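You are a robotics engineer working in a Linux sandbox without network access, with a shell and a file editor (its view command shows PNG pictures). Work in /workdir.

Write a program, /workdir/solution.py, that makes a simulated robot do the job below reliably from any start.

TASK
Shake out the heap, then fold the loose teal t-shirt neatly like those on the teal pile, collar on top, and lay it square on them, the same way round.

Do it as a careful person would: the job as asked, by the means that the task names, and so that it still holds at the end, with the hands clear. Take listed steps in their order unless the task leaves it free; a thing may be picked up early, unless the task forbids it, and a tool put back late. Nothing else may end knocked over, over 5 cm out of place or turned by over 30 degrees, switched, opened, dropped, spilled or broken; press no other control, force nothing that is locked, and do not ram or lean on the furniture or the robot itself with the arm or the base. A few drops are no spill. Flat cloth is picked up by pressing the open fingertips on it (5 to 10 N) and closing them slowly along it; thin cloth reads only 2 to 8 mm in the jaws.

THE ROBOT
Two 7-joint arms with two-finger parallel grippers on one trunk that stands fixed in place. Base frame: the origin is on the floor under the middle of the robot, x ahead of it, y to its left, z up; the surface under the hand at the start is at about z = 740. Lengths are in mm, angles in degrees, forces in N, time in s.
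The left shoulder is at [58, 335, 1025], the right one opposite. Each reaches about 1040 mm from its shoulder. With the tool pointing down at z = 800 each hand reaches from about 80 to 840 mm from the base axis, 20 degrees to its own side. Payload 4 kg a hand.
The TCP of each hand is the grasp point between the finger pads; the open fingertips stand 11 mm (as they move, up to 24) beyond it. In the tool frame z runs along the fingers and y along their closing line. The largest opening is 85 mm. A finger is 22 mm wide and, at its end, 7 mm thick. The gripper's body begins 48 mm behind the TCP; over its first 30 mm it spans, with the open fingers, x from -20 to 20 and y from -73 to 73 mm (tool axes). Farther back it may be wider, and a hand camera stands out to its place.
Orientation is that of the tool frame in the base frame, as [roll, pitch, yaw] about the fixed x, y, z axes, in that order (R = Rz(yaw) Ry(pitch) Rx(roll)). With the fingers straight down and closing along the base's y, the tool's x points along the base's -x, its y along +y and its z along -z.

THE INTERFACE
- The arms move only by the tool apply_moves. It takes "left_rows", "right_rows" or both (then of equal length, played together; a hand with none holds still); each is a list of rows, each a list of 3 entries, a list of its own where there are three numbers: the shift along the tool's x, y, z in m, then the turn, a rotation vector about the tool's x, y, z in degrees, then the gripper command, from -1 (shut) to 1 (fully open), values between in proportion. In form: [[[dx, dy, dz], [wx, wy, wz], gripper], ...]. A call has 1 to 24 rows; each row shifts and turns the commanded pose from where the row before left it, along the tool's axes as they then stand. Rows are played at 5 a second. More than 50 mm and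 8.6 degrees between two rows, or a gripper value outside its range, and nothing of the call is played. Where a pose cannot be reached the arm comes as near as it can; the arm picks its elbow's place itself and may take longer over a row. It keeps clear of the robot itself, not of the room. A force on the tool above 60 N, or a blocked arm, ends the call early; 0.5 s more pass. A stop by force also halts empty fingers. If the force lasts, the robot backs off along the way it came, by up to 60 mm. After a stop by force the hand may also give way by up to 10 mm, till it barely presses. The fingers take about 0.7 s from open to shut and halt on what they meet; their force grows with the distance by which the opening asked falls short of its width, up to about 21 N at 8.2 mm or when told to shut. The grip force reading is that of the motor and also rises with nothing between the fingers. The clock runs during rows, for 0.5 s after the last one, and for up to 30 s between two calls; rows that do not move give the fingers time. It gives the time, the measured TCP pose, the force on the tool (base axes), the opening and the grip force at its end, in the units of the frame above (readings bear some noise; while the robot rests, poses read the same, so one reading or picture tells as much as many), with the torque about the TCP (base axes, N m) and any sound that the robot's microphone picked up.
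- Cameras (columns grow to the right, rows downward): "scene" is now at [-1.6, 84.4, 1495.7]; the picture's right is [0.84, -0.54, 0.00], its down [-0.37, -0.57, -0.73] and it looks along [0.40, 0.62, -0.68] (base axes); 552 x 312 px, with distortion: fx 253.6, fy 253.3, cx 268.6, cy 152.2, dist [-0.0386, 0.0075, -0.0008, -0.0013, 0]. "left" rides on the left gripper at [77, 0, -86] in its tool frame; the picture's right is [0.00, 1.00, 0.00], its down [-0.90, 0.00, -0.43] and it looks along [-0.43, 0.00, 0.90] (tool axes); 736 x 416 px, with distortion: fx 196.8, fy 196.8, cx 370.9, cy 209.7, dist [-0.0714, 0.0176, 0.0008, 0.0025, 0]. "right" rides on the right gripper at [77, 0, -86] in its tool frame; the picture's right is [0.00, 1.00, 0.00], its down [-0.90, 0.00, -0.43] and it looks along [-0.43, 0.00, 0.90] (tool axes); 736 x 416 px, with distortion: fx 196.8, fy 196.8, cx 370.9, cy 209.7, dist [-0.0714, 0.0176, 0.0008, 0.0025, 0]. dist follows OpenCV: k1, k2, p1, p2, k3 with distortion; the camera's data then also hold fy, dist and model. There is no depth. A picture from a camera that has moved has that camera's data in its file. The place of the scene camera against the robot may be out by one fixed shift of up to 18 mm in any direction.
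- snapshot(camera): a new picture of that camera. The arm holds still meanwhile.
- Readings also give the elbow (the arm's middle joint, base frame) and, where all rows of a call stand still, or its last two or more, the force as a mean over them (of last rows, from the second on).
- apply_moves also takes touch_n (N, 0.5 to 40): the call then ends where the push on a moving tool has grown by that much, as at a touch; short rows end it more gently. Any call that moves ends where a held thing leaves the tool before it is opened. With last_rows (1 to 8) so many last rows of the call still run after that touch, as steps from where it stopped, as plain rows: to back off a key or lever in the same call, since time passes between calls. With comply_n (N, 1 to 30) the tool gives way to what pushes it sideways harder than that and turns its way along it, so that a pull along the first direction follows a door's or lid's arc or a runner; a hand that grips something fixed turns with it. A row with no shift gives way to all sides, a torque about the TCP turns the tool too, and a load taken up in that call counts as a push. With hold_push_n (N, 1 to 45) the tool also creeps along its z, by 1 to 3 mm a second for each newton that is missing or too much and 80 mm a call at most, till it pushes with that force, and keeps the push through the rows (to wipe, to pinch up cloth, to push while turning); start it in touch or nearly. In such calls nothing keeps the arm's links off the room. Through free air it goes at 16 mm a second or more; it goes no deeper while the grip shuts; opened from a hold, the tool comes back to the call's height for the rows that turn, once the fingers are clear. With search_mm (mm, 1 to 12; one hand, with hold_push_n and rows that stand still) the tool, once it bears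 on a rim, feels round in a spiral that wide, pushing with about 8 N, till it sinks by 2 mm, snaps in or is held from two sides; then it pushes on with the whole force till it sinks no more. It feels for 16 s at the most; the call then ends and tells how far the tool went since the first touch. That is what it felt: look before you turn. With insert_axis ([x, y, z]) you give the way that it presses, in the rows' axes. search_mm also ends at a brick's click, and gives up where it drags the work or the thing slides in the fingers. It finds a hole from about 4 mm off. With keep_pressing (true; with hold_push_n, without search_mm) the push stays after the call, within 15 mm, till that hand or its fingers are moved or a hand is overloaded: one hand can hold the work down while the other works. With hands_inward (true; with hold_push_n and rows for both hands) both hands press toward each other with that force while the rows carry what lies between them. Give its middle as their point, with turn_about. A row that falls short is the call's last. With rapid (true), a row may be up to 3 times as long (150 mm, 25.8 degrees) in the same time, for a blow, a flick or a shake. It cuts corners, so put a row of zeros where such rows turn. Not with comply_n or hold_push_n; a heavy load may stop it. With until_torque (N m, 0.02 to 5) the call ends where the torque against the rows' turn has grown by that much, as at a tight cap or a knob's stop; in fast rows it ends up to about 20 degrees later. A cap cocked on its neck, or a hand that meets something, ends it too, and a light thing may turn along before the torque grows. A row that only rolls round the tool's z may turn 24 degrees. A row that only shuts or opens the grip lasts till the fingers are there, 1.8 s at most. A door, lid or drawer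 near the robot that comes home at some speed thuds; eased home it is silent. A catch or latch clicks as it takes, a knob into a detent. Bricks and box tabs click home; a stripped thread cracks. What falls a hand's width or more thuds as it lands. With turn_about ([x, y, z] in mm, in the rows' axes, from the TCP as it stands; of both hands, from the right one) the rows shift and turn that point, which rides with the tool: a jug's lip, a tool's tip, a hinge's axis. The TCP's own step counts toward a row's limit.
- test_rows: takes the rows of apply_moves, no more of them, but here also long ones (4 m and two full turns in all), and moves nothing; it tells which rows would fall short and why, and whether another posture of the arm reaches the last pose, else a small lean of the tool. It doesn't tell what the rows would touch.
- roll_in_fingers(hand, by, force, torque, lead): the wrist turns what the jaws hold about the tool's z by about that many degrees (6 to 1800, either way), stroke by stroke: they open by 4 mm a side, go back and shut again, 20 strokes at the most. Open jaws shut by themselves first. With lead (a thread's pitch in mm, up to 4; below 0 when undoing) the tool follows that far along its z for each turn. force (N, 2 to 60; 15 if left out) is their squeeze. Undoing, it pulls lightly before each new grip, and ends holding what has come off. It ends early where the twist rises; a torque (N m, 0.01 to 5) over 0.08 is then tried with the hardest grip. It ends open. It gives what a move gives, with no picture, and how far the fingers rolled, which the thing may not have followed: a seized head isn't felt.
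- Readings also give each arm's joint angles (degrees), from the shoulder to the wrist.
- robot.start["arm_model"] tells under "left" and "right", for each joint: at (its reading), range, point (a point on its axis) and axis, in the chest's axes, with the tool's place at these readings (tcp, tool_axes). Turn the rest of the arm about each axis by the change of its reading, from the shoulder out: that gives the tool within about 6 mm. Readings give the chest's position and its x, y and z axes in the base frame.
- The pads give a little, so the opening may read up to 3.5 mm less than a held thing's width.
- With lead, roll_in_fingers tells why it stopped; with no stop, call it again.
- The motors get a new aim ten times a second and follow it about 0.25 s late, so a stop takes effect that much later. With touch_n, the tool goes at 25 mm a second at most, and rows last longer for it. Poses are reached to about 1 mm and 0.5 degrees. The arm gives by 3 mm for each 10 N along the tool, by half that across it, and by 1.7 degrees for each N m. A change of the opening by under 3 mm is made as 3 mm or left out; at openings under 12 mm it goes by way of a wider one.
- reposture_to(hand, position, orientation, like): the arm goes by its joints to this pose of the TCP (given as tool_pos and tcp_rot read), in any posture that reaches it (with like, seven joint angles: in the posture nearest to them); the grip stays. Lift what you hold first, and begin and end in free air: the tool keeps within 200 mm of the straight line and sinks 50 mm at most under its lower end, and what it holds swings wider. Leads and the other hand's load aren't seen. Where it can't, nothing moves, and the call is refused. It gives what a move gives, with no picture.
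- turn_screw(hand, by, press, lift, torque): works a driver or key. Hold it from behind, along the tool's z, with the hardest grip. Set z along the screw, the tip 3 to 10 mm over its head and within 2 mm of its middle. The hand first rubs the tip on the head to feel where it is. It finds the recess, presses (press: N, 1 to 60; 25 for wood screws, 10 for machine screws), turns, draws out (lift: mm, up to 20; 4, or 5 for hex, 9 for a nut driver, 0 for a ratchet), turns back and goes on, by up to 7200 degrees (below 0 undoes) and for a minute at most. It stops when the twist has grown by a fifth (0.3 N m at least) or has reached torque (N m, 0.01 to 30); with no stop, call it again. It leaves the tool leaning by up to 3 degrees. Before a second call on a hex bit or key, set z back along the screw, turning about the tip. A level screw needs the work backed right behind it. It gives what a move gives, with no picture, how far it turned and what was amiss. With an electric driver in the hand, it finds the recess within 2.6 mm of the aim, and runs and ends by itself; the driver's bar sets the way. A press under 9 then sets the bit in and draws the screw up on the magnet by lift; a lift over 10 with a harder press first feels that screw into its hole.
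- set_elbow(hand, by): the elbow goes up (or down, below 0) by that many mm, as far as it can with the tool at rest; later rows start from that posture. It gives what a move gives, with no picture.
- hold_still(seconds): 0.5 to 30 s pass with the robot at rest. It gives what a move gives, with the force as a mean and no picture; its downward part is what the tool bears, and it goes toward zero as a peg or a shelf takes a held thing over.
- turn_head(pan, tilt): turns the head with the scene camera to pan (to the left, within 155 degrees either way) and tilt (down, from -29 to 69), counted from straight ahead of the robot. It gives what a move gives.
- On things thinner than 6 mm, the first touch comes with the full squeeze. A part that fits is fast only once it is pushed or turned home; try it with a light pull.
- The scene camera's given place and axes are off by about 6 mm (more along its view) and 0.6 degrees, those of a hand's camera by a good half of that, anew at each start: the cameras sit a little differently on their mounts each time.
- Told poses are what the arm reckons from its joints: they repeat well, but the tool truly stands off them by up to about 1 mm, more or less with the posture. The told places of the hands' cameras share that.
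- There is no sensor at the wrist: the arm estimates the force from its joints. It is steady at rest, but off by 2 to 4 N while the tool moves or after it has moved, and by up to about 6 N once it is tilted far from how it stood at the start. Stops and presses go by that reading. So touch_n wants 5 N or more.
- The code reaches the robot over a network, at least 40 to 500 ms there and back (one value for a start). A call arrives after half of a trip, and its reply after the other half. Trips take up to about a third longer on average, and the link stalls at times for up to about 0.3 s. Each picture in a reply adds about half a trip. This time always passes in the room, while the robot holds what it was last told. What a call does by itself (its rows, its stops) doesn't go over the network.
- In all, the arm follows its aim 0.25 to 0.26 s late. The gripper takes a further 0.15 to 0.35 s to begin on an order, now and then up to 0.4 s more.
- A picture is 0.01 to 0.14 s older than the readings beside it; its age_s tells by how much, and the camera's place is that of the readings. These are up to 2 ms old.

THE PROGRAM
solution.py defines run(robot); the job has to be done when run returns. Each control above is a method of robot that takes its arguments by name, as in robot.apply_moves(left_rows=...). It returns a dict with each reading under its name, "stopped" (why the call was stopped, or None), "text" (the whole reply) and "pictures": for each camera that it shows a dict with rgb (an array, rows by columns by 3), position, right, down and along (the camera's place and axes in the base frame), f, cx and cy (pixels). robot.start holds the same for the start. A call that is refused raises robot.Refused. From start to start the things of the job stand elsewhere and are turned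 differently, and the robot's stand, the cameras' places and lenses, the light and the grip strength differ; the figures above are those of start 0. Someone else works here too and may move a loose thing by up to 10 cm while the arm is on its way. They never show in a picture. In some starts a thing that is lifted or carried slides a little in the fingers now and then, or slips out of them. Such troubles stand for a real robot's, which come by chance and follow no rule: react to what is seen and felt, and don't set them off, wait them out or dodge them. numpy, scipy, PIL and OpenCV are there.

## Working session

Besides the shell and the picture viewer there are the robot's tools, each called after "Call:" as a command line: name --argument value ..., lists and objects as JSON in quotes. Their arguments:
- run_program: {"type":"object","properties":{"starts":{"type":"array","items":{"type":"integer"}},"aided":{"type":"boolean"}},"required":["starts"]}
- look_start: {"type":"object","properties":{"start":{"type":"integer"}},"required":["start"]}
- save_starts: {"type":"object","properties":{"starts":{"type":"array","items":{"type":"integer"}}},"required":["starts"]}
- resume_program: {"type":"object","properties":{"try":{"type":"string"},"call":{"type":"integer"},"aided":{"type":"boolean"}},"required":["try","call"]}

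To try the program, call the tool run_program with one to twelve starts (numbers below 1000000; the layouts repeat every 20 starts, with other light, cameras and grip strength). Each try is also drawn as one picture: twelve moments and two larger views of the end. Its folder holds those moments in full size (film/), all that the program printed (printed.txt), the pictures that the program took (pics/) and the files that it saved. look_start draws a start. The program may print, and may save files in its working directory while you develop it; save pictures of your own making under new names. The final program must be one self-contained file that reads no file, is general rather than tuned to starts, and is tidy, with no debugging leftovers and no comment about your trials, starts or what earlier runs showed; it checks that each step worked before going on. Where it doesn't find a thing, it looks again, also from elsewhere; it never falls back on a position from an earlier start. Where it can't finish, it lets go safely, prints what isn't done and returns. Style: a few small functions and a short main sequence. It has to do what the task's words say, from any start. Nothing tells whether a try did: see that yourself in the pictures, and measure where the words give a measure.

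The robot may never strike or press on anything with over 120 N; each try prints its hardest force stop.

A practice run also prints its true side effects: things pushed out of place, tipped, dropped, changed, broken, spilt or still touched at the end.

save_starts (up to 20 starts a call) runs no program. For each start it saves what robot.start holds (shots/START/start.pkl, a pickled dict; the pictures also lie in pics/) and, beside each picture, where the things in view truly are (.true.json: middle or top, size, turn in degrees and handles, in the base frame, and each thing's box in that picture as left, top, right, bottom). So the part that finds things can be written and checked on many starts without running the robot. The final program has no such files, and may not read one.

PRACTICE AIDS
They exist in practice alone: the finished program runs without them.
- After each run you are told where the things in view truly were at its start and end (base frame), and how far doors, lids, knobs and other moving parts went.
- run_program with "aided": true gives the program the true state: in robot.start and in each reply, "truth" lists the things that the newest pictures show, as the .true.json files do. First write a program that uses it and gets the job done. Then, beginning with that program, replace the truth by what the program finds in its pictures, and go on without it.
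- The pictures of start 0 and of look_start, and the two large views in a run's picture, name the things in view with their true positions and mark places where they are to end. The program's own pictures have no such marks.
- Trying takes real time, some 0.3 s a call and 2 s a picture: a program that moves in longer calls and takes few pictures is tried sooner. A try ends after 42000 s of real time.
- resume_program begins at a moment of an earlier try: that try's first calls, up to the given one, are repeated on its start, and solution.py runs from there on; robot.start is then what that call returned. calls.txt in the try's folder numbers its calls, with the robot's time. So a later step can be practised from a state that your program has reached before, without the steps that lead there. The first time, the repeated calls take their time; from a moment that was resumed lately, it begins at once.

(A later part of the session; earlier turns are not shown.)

View /tmp/a.jpg

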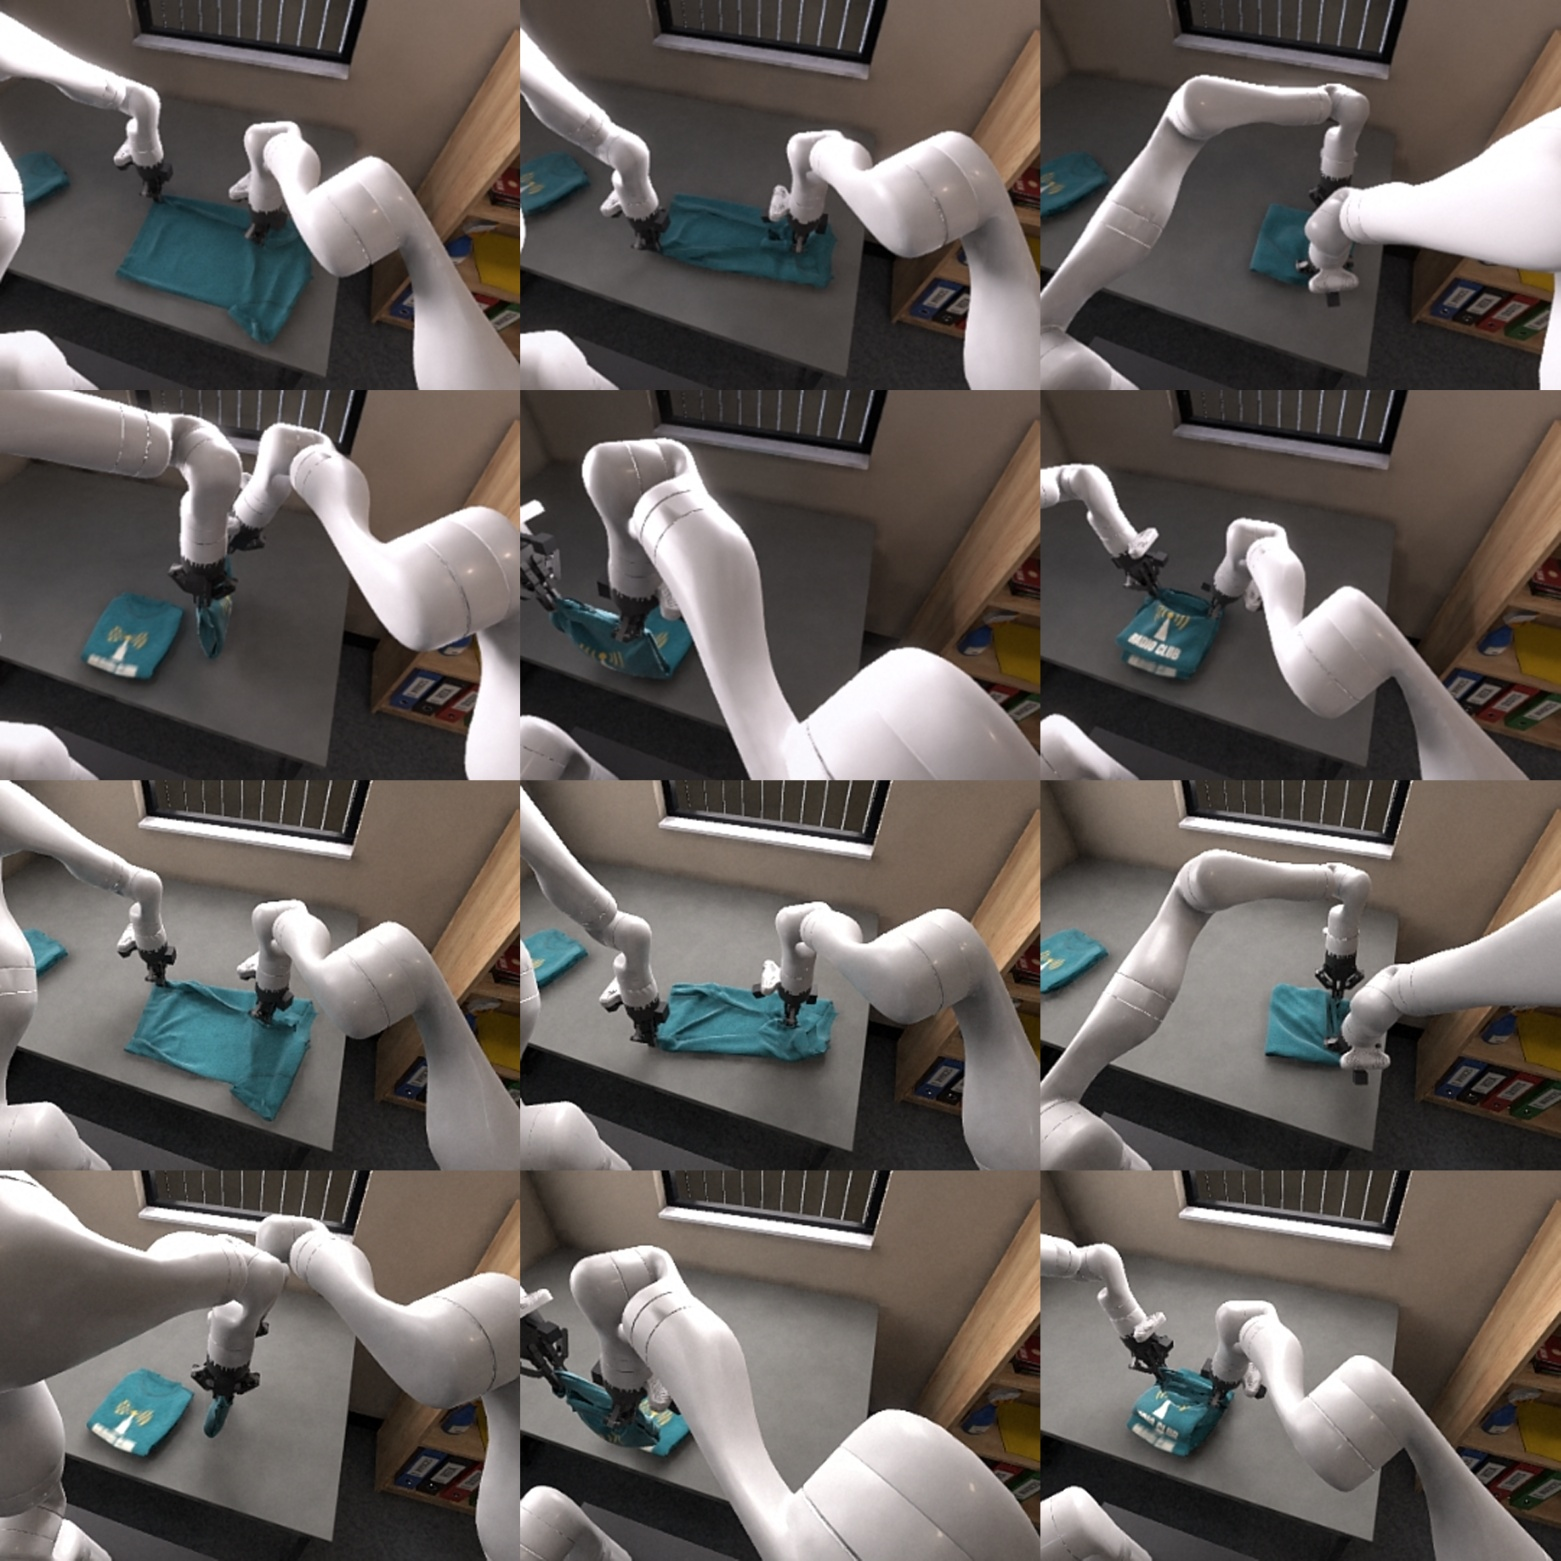

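```bash
cd /workdir/runs; grep -B3 -A2 'leant' 010_start*/log.txt | cut -c1-240; python - <<'E'
import cv2,glob,numpy as np
rows=[]
for s in (8,9):
    f=sorted(glob.glob(f'010_start{s}/pics/*left.png'))
    print([x[-12:] for x in f[-9:]])
    r=[]
    for x in (f[-6],f[-5],f[-2],f[-1]):
        im=cv2.imread(x); r.append(cv2.resize(im[20:300,230:510],None,fx=1.7,fy=1.7,interpolation=cv2.INTER_CUBIC))
    rows.append(np.hstack(r))
im=np.vstack(rows); print(im.shape); cv2.imwrite('/tmp/a.jpg',im)
E
```

```text
010_start4/log.txt-## lay 487 -82 81  score=0.38 out=15.18 short=93.09 area=140437.50 up=0.00
010_start4/log.txt-## hold corner  ['775 270', '302 342'] 
010_start4/log.txt-c54 9 real 28 dt 4.0 t 135 | L 760 267 799 F -1 1 0 w 42.8 q -14 69 -47 50 38 65 38 | R 312 332 798 F 0 0 1 w 41.6 q 81 62 27 54 -24 58 -10 
010_start4/log.txt:   NOTE the left upper arm leant on something, up to 8 N
010_start4/log.txt-c55 3 real 38 dt 1.3 t 136 | L 760 266 767 F -1 2 1 w 42.8 q -14 72 -47 50 40 63 37 | R 312 330 767 F 3 0 4 w 41.6 q 81 64 26 55 -24 55 -9 
010_start4/log.txt-c56 7 real 128 dt 2.7 t 139 | L 743 254 767 F -1 1 1 w 4.0 q -13 72 -47 50 39 66 36 | R 328 317 768 F 2 0 5 w 6.3 q 79 64 26 54 -24 57 -7 
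['174_left.png', '179_left.png', '185_left.png', '187_left.png', '189_left.png', '196_left.png', '201_left.png', '211_left.png', '218_left.png']
['177_left.png', '182_left.png', '188_left.png', '190_left.png', '192_left.png', '199_left.png', '204_left.png', '215_left.png', '221_left.png']
(952, 1904, 3)
```

View /tmp/a.jpg

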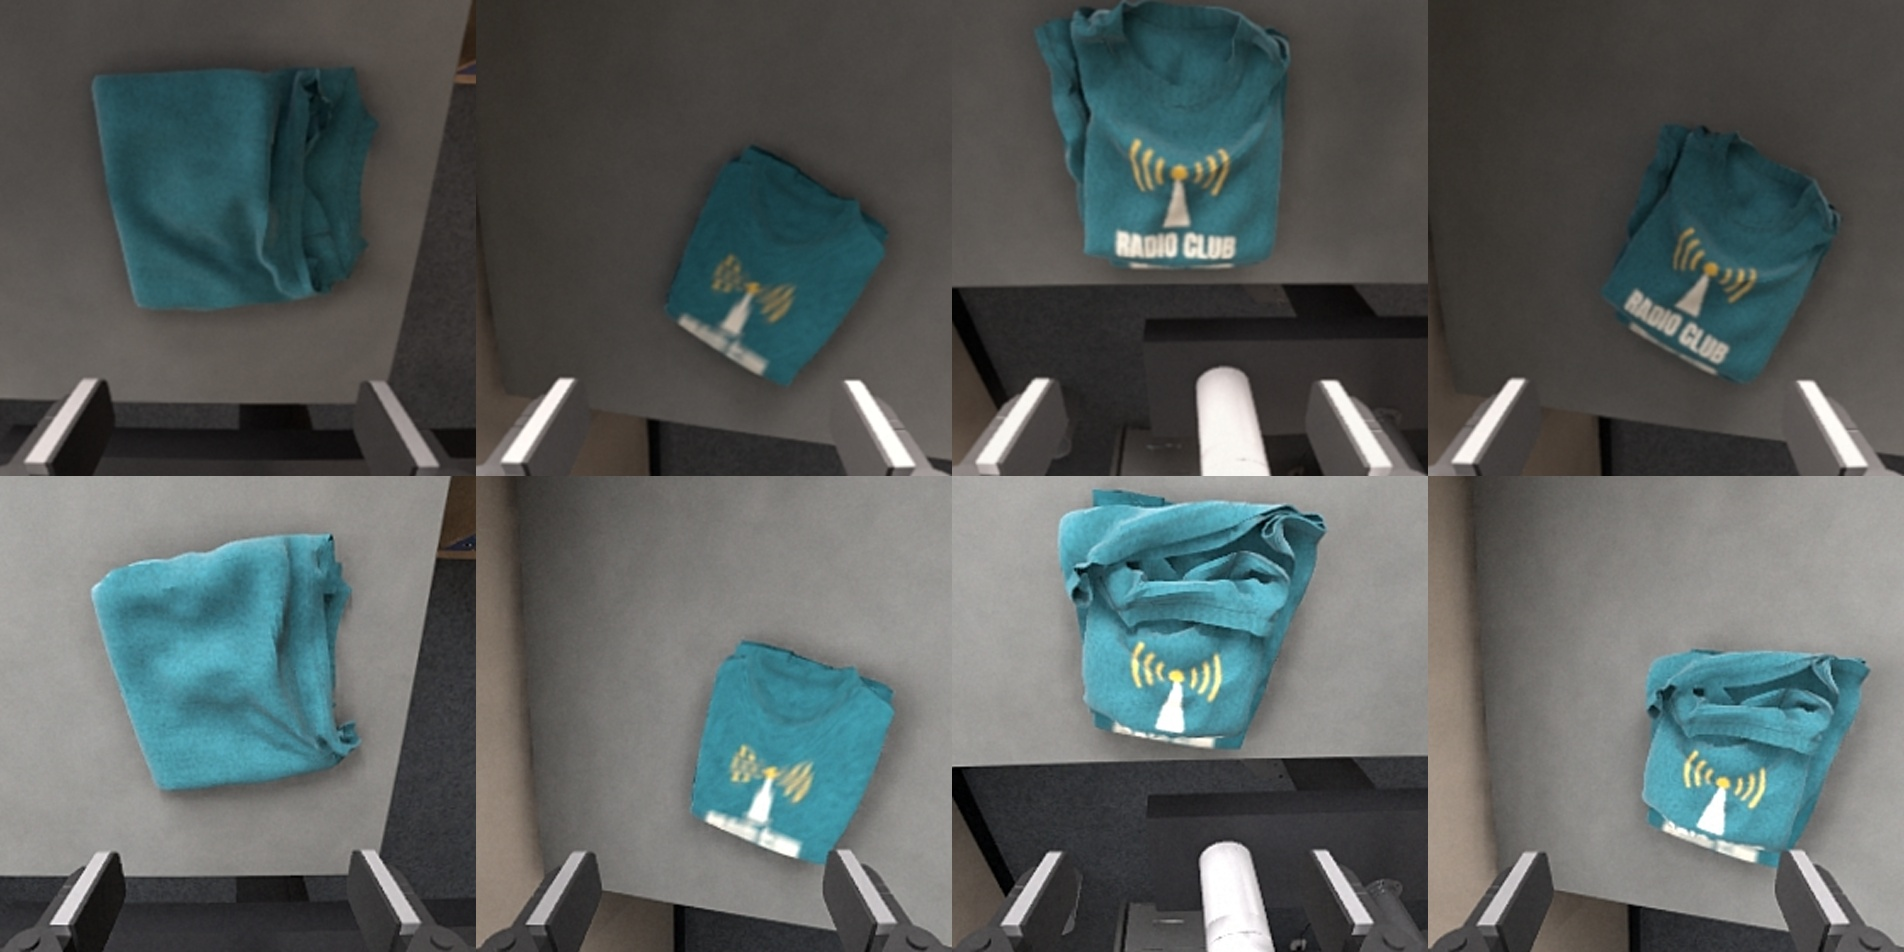

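View /workdir/runs/010_start8/film.png

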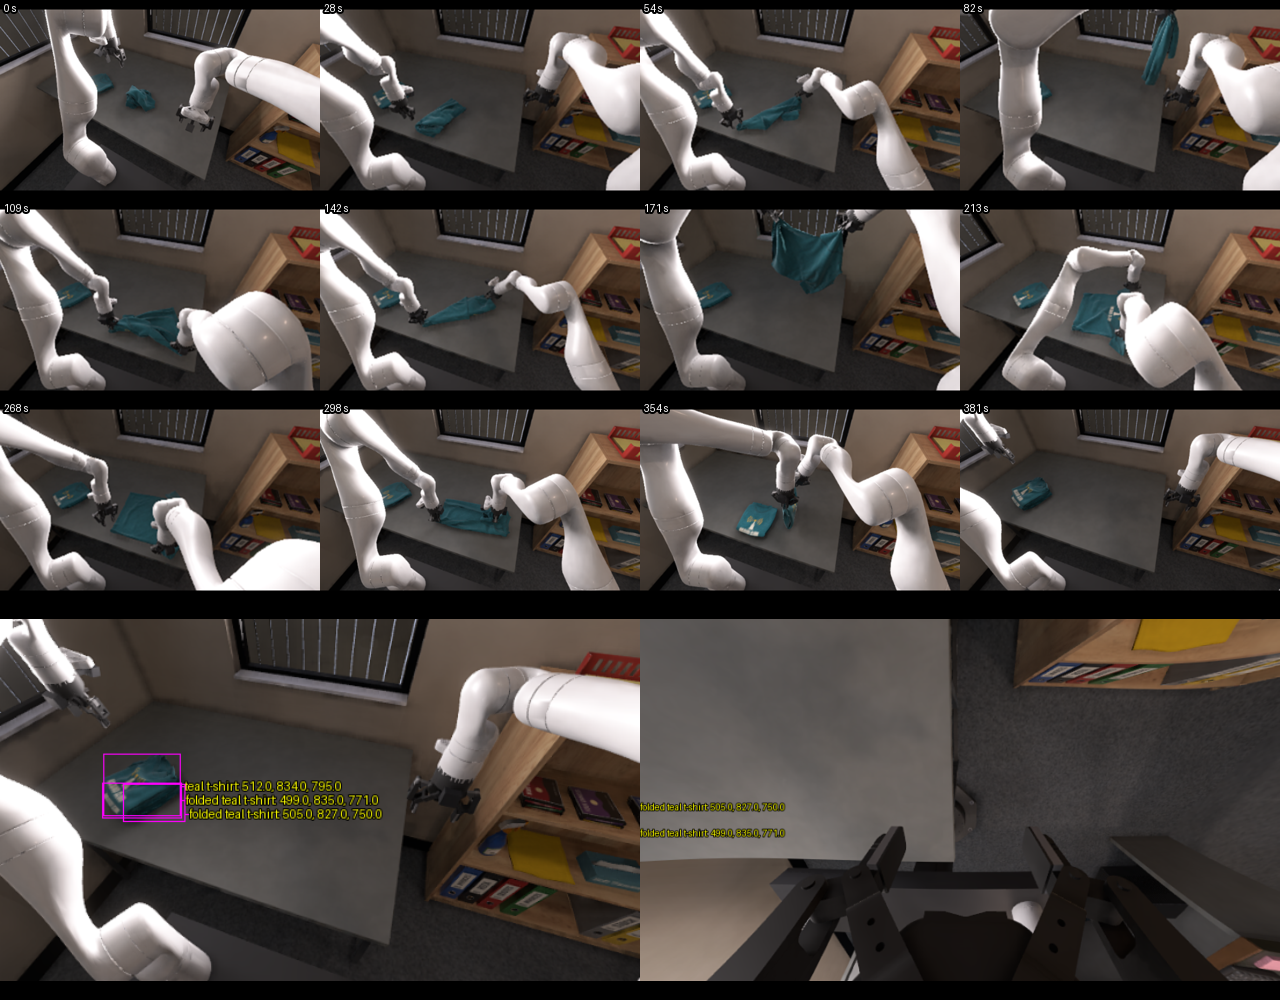

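```bash
cd /workdir/runs; python - <<'E'
import cv2,glob,numpy as np
L=['8/pics/179_left','8/pics/201_left','8/pics/202_right','9/pics/182_left','9/pics/204_left','9/pics/205_right']
r=[cv2.resize(cv2.imread(f'010_start{x}.png')[150:416,200:540],None,fx=1.8,fy=1.8,interpolation=cv2.INTER_CUBIC) for x in L]
im=np.vstack([np.hstack(r[:3]),np.hstack(r[3:])]); cv2.imwrite('/tmp/a.jpg',im)
E
cat ../dev/cloth.py | head -250
```

```text
import numpy as np, cv2
from scipy.spatial import Delaunay
from jit import jit, V, F, I
f32 = np.float32
import os; LAYERS = int(os.environ.get('LAYERS', 2)); H = 3.6 / LAYERS; CELL = 22.0; ZF = float(os.environ.get('ZF', 850)); PUSH = float(os.environ.get('PUSH', .5)); NH = 8191
HALF = [(0, 0), (175, 0), (172, 288), (210, 275), (243, 385), (135, 438), (57, 480), (30, 470), (0, 467)]
SEAM = [0, 1, 1, 0, 1, 1, 0, 0]
def mesh(d=17., layers=2):
    B = []; seam = []
    for k in range(8):
        a, b = np.array(HALF[k], float), np.array(HALF[k + 1], float); n = max(1, round(np.linalg.norm(b - a) / d))
        for i in range(n): B.append(a + (b - a) * i / n); seam.append(SEAM[k] or (i == 0 and k and SEAM[k - 1]))
    B.append(np.array(HALF[-1], float)); seam.append(0)
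    B = np.array(B + [p * [-1, 1] for p in B[-2:0:-1]]); seam = np.array(seam + seam[-2:0:-1], bool)
    poly = B.astype(f32); ins = lambda p: cv2.pointPolygonTest(poly, (float(p[0]), float(p[1])), True)
    rs = np.random.RandomState(0)
    Q = np.array([(x + (j % 2) * d / 2, y) for j, y in enumerate(np.arange(d * .866, 480, d * .866)) for x in np.arange(-15, 16) * d])
    Q = Q[[ins(p) > d * .55 for p in Q]]; Q += rs.randn(*Q.shape) * 1.2
    U = np.vstack([B, Q]); seam = np.r_[seam, np.zeros(len(Q), bool)]; T = Delaunay(U).simplices
    e1, e2 = U[T[:, 1]] - U[T[:, 0]], U[T[:, 2]] - U[T[:, 0]]; ar = e1[:, 0] * e2[:, 1] - e1[:, 1] * e2[:, 0]
    T[ar < 0] = T[ar < 0][:, ::-1]; T = T[(abs(ar) > 20) & np.array([ins(U[t].mean(0)) > 0 for t in T])]
    if layers == 1: return U, np.zeros(len(U), int), T, np.ones(len(T), int)
    back = np.where(seam, np.arange(len(U)), len(U) + np.cumsum(~seam) - 1)
    c = U[T].mean(1); TF = T[((c[:, 0] / 50) ** 2 + ((c[:, 1] - 482) / 50) ** 2 > 1)]; TB = back[T[~seam[T].all(1)]][:, ::-1]
    side = np.r_[np.where(seam, 0, 1), -np.ones((~seam).sum(), int)]; U = np.vstack([U, U[~seam]])
    T = np.vstack([TF, TB]); face = np.r_[np.ones(len(TF), int), -np.ones(len(TB), int)]
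    used = np.unique(T); m = np.zeros(len(U), int); m[used] = np.arange(len(used))
    return U[used], side[used], m[T], face

@jit
def broad(x: V, E: I, ne: int, T: I, nt: int, n: int, rest: V, mid: V, rmid: V, key: I, head: I, order: I, out: I, mg: float, v: V, Td: float, EO: I, mark: I, push: V, stat: I):
    m = 0; stat[0] = 0
    for i in range(n):
        mark[i] -= 1; push[i] = 0.
    for mode in range(2):
        cnt = nt
        if mode == 1: cnt = ne
        for k in range(NH + 3): head[k] = 0
        for k in range(cnt):
            if mode == 0:
                p = (x[T[3 * k]] + x[T[3 * k + 1]] + x[T[3 * k + 2]]) / 3.; rmid[k] = (rest[T[3 * k]] + rest[T[3 * k + 1]] + rest[T[3 * k + 2]]) / 3.
            else:
                p = (x[E[2 * k]] + x[E[2 * k + 1]]) * .5; rmid[k] = (rest[E[2 * k]] + rest[E[2 * k + 1]]) * .5
            mid[k] = p; q = p / CELL + 200.
            h = (int(q.x) * 929 + int(q.y) * 31 + int(q.z)) & NH; key[k] = h; head[h] += 1
        for k in range(NH + 2): head[k + 1] += head[k]
        for k in range(cnt):
            head[key[k]] -= 1; order[head[key[k]]] = k
        if mode == 0:
            cnt = n
            for i in range(ne):
                a = E[2 * i]; b = E[2 * i + 1]; p = (x[a] + x[b]) * .5; u = x[b] - x[a]
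                q = p / CELL + 199.5; h0 = int(q.x) * 929 + int(q.y) * 31 + int(q.z)
                for dx in range(2):
                    for dy in range(2):
                        h = h0 + dx * 929 + dy * 31
                        for dz in range(2):
                            for o in range(head[(h + dz) & NH], head[((h + dz) & NH) + 1]):
                                k = order[o]; d = mid[k] - p
                                if dot(d, d) > 260.: continue
                                c = T[3 * k]; e = T[3 * k + 1]; g = T[3 * k + 2]
                                e1 = x[e] - x[c]; e2 = x[g] - x[c]; nn = cross(e1, e2); s = dot(nn, x[a] - x[c]); t = dot(nn, x[b] - x[c])
                                if s * t > -1.: continue
                                if a == c or a == e or a == g or b == c or b == e or b == g: continue
                                fr = s / (s - t); d = x[a] + u * fr - x[c]; uu = dot(nn, nn)
                                s = dot(cross(d, e2), nn) / uu; t = dot(cross(e1, d), nn) / uu
                                if s < 0. or t < 0. or s + t > 1.: continue
                                stat[0] += 1; mark[a] = 2; mark[b] = 2; mark[c] = 2; mark[e] = 2; mark[g] = 2
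                                nn = nn / sqrt(uu); G = nn * 0.
                                for j in range(2):
                                    if EO[2 * i + j] < 0: continue
                                    w = x[EO[2 * i + j]] - x[a]; M = cross(u, w); R = cross(nn, M); R = R / sqrt(dot(R, R) + 1e-6)
                                    if dot(R, cross(M, u)) < 0.: R = -R
                                    G += R - nn * (dot(u, R) / dot(u, nn))
                                G = G / sqrt(dot(G, G) + 1.)
                                push[a] += G * (1. - fr); push[b] += G * fr; push[c] -= G * (1. - s - t); push[e] -= G * s; push[g] -= G * t
        for i in range(cnt):
            if mode == 0:
                p = x[i]; r = rest[i]; lim = 300.; near = 330.
            else:
                p = mid[i]; r = rmid[i]; a = E[2 * i]; b = E[2 * i + 1]; lim = 340.; near = 480.
            q = p / CELL + 200.; h0 = int(q.x) * 929 + int(q.y) * 31 + int(q.z)
            for dx in range(-1, 2):
                for dy in range(-1, 2):
                    for dz in range(-1, 2):
                        h = (h0 + dx * 929 + dy * 31 + dz) & NH
                        for o in range(head[h], head[h + 1]):
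                            k = order[o]
                            if mode == 1 and k <= i: continue
                            d = mid[k] - p
                            if dot(d, d) > lim: continue
                            d = rmid[k] - r
                            if dot(d, d) < near or m > 399000: continue
                            if mode == 0:
                                a = T[3 * k]; b = T[3 * k + 1]; c = T[3 * k + 2]
                                if a == i or b == i or c == i: continue
                                nn = cross(x[b] - x[a], x[c] - x[a]); s = dot(nn, p - x[a])
                                t = mg * sqrt(dot(nn, nn)); uu = dot(nn, v[i] - (v[a] + v[b] + v[c]) / 3.) * Td
                                if min(s, s + uu) > t or max(s, s + uu) < -t: continue
                                if mark[i] > 0 and mark[a] > 0 and mark[b] > 0 and mark[c] > 0 and p.z > ZF: continue
                                out[5 * m] = 0; out[5 * m + 1] = i; out[5 * m + 2] = a; out[5 * m + 3] = b; out[5 * m + 4] = c; m += 1
                            else:
                                c = E[2 * k]; e = E[2 * k + 1]
                                if a == c or a == e or b == c or b == e: continue
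                                u = x[b] - x[a]; w = x[e] - x[c]; d = x[a] - x[c]
                                uu = dot(u, u); ww = dot(w, w); uw = dot(u, w); ud = dot(u, d); wd = dot(w, d)
                                s = min(max((uw * wd - ud * ww) / (uu * ww - uw * uw + 1.), 0.), 1.); t = min(max((uw * s + wd) / ww, 0.), 1.); s = min(max((uw * t - ud) / uu, 0.), 1.)
                                d = d + u * s - w * t
                                t = sqrt(dot(d, d) + 1e-9)
                                if t + min(dot(d, v[a] + v[b] - v[c] - v[e]) * .5 * Td / t, 0.) > mg: continue
                                if mark[a] > 0 and mark[b] > 0 and mark[c] > 0 and mark[e] > 0 and p.z > ZF: continue
                                out[5 * m] = 1; out[5 * m + 1] = a; out[5 * m + 2] = b; out[5 * m + 3] = c; out[5 * m + 4] = e; m += 1
    return m

@jit
def advance(x: V, v: V, xp: V, w: F, goal: V, n: int, E: I, L: F, ne: int, Bi: I, Bk: V, Ba: F, nb: int, pr: I, npr: int, ci: I, cw: V, cn: V, box: V, blocks: int, sub: int, dt: float, drag: float, mut: float, muc: float):
    total = blocks * sub; done = 0; m = 0
    for blk in range(blocks):
        m = 0
        for k in range(npr):
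            a = pr[5 * k + 1]; b = pr[5 * k + 2]; c = pr[5 * k + 3]; e = pr[5 * k + 4]
            if pr[5 * k] == 0:
                u = x[c] - x[b]; q = x[e] - x[b]; d = x[a] - x[b]
                uu = dot(u, u); qq = dot(q, q); uq = dot(u, q); ud = dot(u, d); qd = dot(q, d); den = 1. / (uu * qq - uq * uq + .01)
                s = (qq * ud - uq * qd) * den; t = (uu * qd - uq * ud) * den
                if s < -.1 or t < -.1 or s + t > 1.1: continue
                wt = (1, 0, 0, 0) - (0, 1, 0, 0) * (1. - s - t) - (0, 0, 1, 0) * s - (0, 0, 0, 1) * t
            else:
                u = x[b] - x[a]; q = x[e] - x[c]; d = x[a] - x[c]
                uu = dot(u, u); qq = dot(q, q); uq = dot(u, q); ud = dot(u, d); qd = dot(q, d); den = uu * qq - uq * uq
                if den < .03 * uu * qq: continue
                s = (uq * qd - ud * qq) / den; t = (uu * qd - uq * ud) / den
                if s < -.03 or s > 1.03 or t < -.03 or t > 1.03: continue
                wt = (1, 0, 0, 0) * (1. - s) + (0, 1, 0, 0) * s - (0, 0, 1, 0) * (1. - t) - (0, 0, 0, 1) * t
            nn = cross(u, q); nn = nn / sqrt(dot(nn, nn) + 1e-6); gap = dot(nn, d)
            if gap < 0.:
                nn = -nn; gap = -gap
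            rv = dot(nn, v[a] * wt.x + v[b] * wt.y + v[c] * wt.z + v[e] * wt.w)
            if gap + min(rv, 0.) * dt * sub * 1.5 > H + 1.2 or m > 199000: continue
            ms = w[a] * wt.x * wt.x + w[b] * wt.y * wt.y + w[c] * wt.z * wt.z + w[e] * wt.w * wt.w
            if ms < .12: continue
            ci[4 * m] = a; ci[4 * m + 1] = b; ci[4 * m + 2] = c; ci[4 * m + 3] = e; cw[m] = wt; cn[2 * m] = nn; cn[2 * m + 1] = (1, 0, 0, 0) / ms + (0, 1, 0, 0) * min(H, gap + .15); m += 1
        for st in range(sub):
            for i in range(n):
                xp[i] = x[i]
                if w[i] > 0.: x[i] += (v[i] * (1. - drag * dt) + (0, 0, -9810, 0) * dt) * dt
                else: x[i] += (goal[i] - x[i]) / (total - done)
            done += 1
            for k in range(nb):
                a = Bi[4 * k]; b = Bi[4 * k + 1]; c = Bi[4 * k + 2]; e = Bi[4 * k + 3]; wt = Bk[k]; p = x[a]
                d = ((x[b] - p) * wt.y + (x[c] - p) * wt.z + (x[e] - p) * wt.w) * Ba[k]
                p = xp[a]; d = d * 9. - ((xp[b] - p) * wt.y + (xp[c] - p) * wt.z + (xp[e] - p) * wt.w) * (Ba[k] * 8.)
                x[a] -= d * (wt.x * w[a]); x[b] -= d * (wt.y * w[b]); x[c] -= d * (wt.z * w[c]); x[e] -= d * (wt.w * w[e])
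            for it in range(2):
                for k in range(ne):
                    a = E[2 * k]; b = E[2 * k + 1]; d = x[a] - x[b]; s = 1. - L[k] / sqrt(dot(d, d) + 1e-6)
                    d = d * (min(max(s, s * .08), .12) / (w[a] + w[b] + .15))
                    x[a] -= d * w[a]; x[b] += d * w[b]
                for k in range(m):
                    a = ci[4 * k]; b = ci[4 * k + 1]; c = ci[4 * k + 2]; e = ci[4 * k + 3]; wt = cw[k]; nn = cn[2 * k]; p = x[a]
                    d = (x[b] - p) * wt.y + (x[c] - p) * wt.z + (x[e] - p) * wt.w
                    s = cn[2 * k + 1].y - dot(d, nn)
                    if s <= 0.: continue
                    p = xp[a]; d = d - (xp[b] - p) * wt.y - (xp[c] - p) * wt.z - (xp[e] - p) * wt.w; d = d - nn * dot(d, nn)
                    d = (nn * s - d * min(1., muc * s / sqrt(dot(d, d) + 1e-12))) * cn[2 * k + 1].x
                    x[a] += d * (wt.x * w[a]); x[b] += d * (wt.y * w[b]); x[c] += d * (wt.z * w[c]); x[e] += d * (wt.w * w[e])
                for i in range(n):
                    p = x[i]
                    if p.z > 784. or w[i] == 0.: continue
                    for j in range(2):
                        d = p - box[5 * j]; q = (1, 0, 0, 0) * dot(d, box[5 * j + 1]) + (0, 1, 0, 0) * dot(d, box[5 * j + 2]) + d * (0, 0, 1, 0)
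                        q = q - min(max(q, -box[5 * j + 3]), box[5 * j + 3]); t = sqrt(dot(q, q) + 1e-12); s = box[5 * j + 4].x - t
                        if s <= 0.: continue
                        nn = (box[5 * j + 1] * q.x + box[5 * j + 2] * q.y + q * (0, 0, 1, 0)) / t
                        d = p - xp[i]; d = d - nn * dot(d, nn)
                        p = p + nn * s - d * min(1., mut * box[5 * j + 4].y * s / sqrt(dot(d, d) + 1e-12))
                    x[i] = p
            for i in range(n): v[i] = min(max((x[i] - xp[i]) / dt, -1500.), 1500.)
    return m

@jit
def raster(p: V, A: V, Bq: V, T: I, nt: int, W: int, Hh: int, zb: F, oa: V, ob: V):
    for k in range(nt):
        i = T[3 * k]; j = T[3 * k + 1]; l = T[3 * k + 2]; a = p[i]; b = p[j]; c = p[l]
        lo = min(min(a, b), c); hi = max(max(a, b), c)
        if lo.z < 8. or hi.x < 0. or hi.y < 0. or lo.x > float(W) or lo.y > float(Hh): continue
        u = b - a; q = c - a; den = u.x * q.y - u.y * q.x
        if abs(den) < 1e-4: continue
        for y in range(int(max(lo.y, 0.)), int(min(hi.y + 1., float(Hh)))):
            for xx in range(int(max(lo.x, 0.)), int(min(hi.x + 1., float(W)))):
                dx = xx - a.x; dy = y - a.y; s = (dx * q.y - dy * q.x) / den; t = (u.x * dy - u.y * dx) / den
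                if s < 0. or t < 0. or s + t > 1.: continue
                z = (a + u * s + q * t).z; o = y * W + xx
                if z < zb[o]:
                    zb[o] = z; r = 1. - s - t
                    oa[o] = A[i] * r + A[j] * s + A[l] * t; ob[o] = Bq[i] * r + Bq[j] * s + Bq[l] * t
    return 0

def pad(a): return np.ascontiguousarray(np.c_[a, np.zeros((len(a), 4 - a.shape[1]))], f32)
class Cloth:
    def __init__(s, bend=14., drag=2.2, mut=.6, muc=.45, dt=1e-3):
        s.U, s.side, s.T, s.face = mesh(layers=LAYERS); U = s.U; n = s.n = len(U); s.T = np.ascontiguousarray(s.T, np.int64)
        s.drag, s.mut, s.muc, s.dt = drag, mut, muc, dt
        ed = {}
        for t, f in zip(s.T, s.face):
            for k in range(3): ed.setdefault(tuple(sorted((t[k], t[(k + 1) % 3]))), []).append((t[(k + 2) % 3], f))
        rs = np.random.RandomState(1); keys = list(ed); rs.shuffle(keys)
        s.E = np.array(keys, np.int64); s.L = np.linalg.norm(U[s.E[:, 0]] - U[s.E[:, 1]], axis=1).astype(f32)
        s.EO = np.array([([c for c, g in ed[k]] + [-1])[:2] for k in keys], np.int64); s.mark = np.zeros(n, np.int64); s.push = np.zeros((n, 4), f32); s.stat = np.zeros(2, np.int64)
        cot = lambda a, b: a @ b / abs(a[0] * b[1] - a[1] * b[0]); Bi, Bk, Ba = [], [], []
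        for a, b in keys:
            for f in (1, -1):
                o = [c for c, g in ed[a, b] if g == f]
                if len(o) != 2: continue
                c, d = o; e = U[b] - U[a]
                c1, c2, c3, c4 = cot(e, U[c] - U[a]), cot(e, U[d] - U[a]), cot(-e, U[c] - U[b]), cot(-e, U[d] - U[b])
                K = np.array([c3 + c4, c1 + c2, -c1 - c3, -c2 - c4]); area = e @ e * (1 / (c1 + c3) + 1 / (c2 + c4)) / 2
                k = 9810 * bend ** 3 / 250 * dt * dt / area; Bi.append([a, b, c, d]); Bk.append(K); Ba.append(k / (1 + 9 * k * K @ K))
        s.Bi, s.Bk, s.Ba = np.array(Bi, np.int64), np.array(Bk, f32), np.array(Ba, f32)
        s.rest = pad(np.c_[U, s.side * 40.]); s.flat(); s.xp = s.x.copy(); s.w = np.ones(n, f32); s.goal = s.x.copy()
        z = lambda *k, t=f32: np.zeros(k, t); s.mid, s.rmid = z(len(s.E), 4), z(len(s.E), 4)
        s.key, s.head, s.order, s.pr, s.ci = (z(k, t=np.int64) for k in (len(s.E), NH + 4, len(s.E), 2000000, 800000))
        s.cw, s.cn = z(200000, 4), z(400000, 4); s.pile((480, 850), 0)
        s.keys = [int(np.argmin(np.linalg.norm(U - k, axis=1) + (s.side > 0) * .1)) for k in [(-175, 0), (175, 0), (-243, 385), (243, 385), (0, 467)]]
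    def flat(s, at=(300, 210), yaw=0, up=-1):
        c, n = np.cos(np.radians(yaw)), np.sin(np.radians(yaw)); u, v = s.U.T; u = -u * up
        s.x = pad(np.c_[at[0] + c * v - n * u, at[1] + n * v + c * u, 742.2 + s.side * up * 1.1]); s.v = s.x * 0
    def pile(s, xy, yaw):
        c, n = np.cos(np.radians(yaw)), np.sin(np.radians(yaw))
        s.box = pad(np.array([[665, 590, 720], [1, 0, 0], [0, 1, 0], [392, 692, 12], [8.9, 1, 0], [*xy, 730], [c, n, 0], [-n, c, 0], [110, 95, 39], [12.9, 1.3, 0]]))
    def step(s, T=.02):
        s.npr = broad(s.x, s.E, len(s.E), s.T, len(s.T), s.n, s.rest, s.mid, s.rmid, s.key, s.head, s.order, s.pr, H + 2.2, s.v, T * 1.3, s.EO, s.mark, s.push, s.stat)
        if s.stat[0]: s.x += s.push * (s.w * PUSH / np.maximum(1, np.linalg.norm(s.push, axis=1)))[:, None]
        s.nc = advance(s.x, s.v, s.xp, s.w, s.goal, s.n, s.E, s.L, len(s.E), s.Bi, s.Bk, s.Ba, len(s.Bi), s.pr, s.npr, s.ci, s.cw, s.cn, s.box, round(T / s.dt / 4), 4, s.dt, s.drag, s.mut, s.muc)
    def crossings(s):
        p = s.pr[:5 * s.npr].reshape(-1, 5); from scipy.spatial import cKDTree
        x = s.x[:, :3].astype(float); pairs = cKDTree(x[s.E].mean(1)).sparse_distance_matrix(cKDTree(x[s.T].mean(1)), 16, output_type='ndarray')
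        e, t = s.E[pairs['i']], s.T[pairs['j']]; ok = ~(e[:, :, None] == t[:, None, :]).any((1, 2)); e, t = e[ok], t[ok]
        M = np.stack([x[t[:, 1]] - x[t[:, 0]], x[t[:, 2]] - x[t[:, 0]], x[e[:, 0]] - x[e[:, 1]]], -1) + np.eye(3) * 1e-7
        r = np.linalg.solve(M, (x[e[:, 0]] - x[t[:, 0]])[..., None])[..., 0]
        return int(((r > 0).all(1) & (r[:, 0] + r[:, 1] < 1) & (r[:, 2] < 1)).sum())
```

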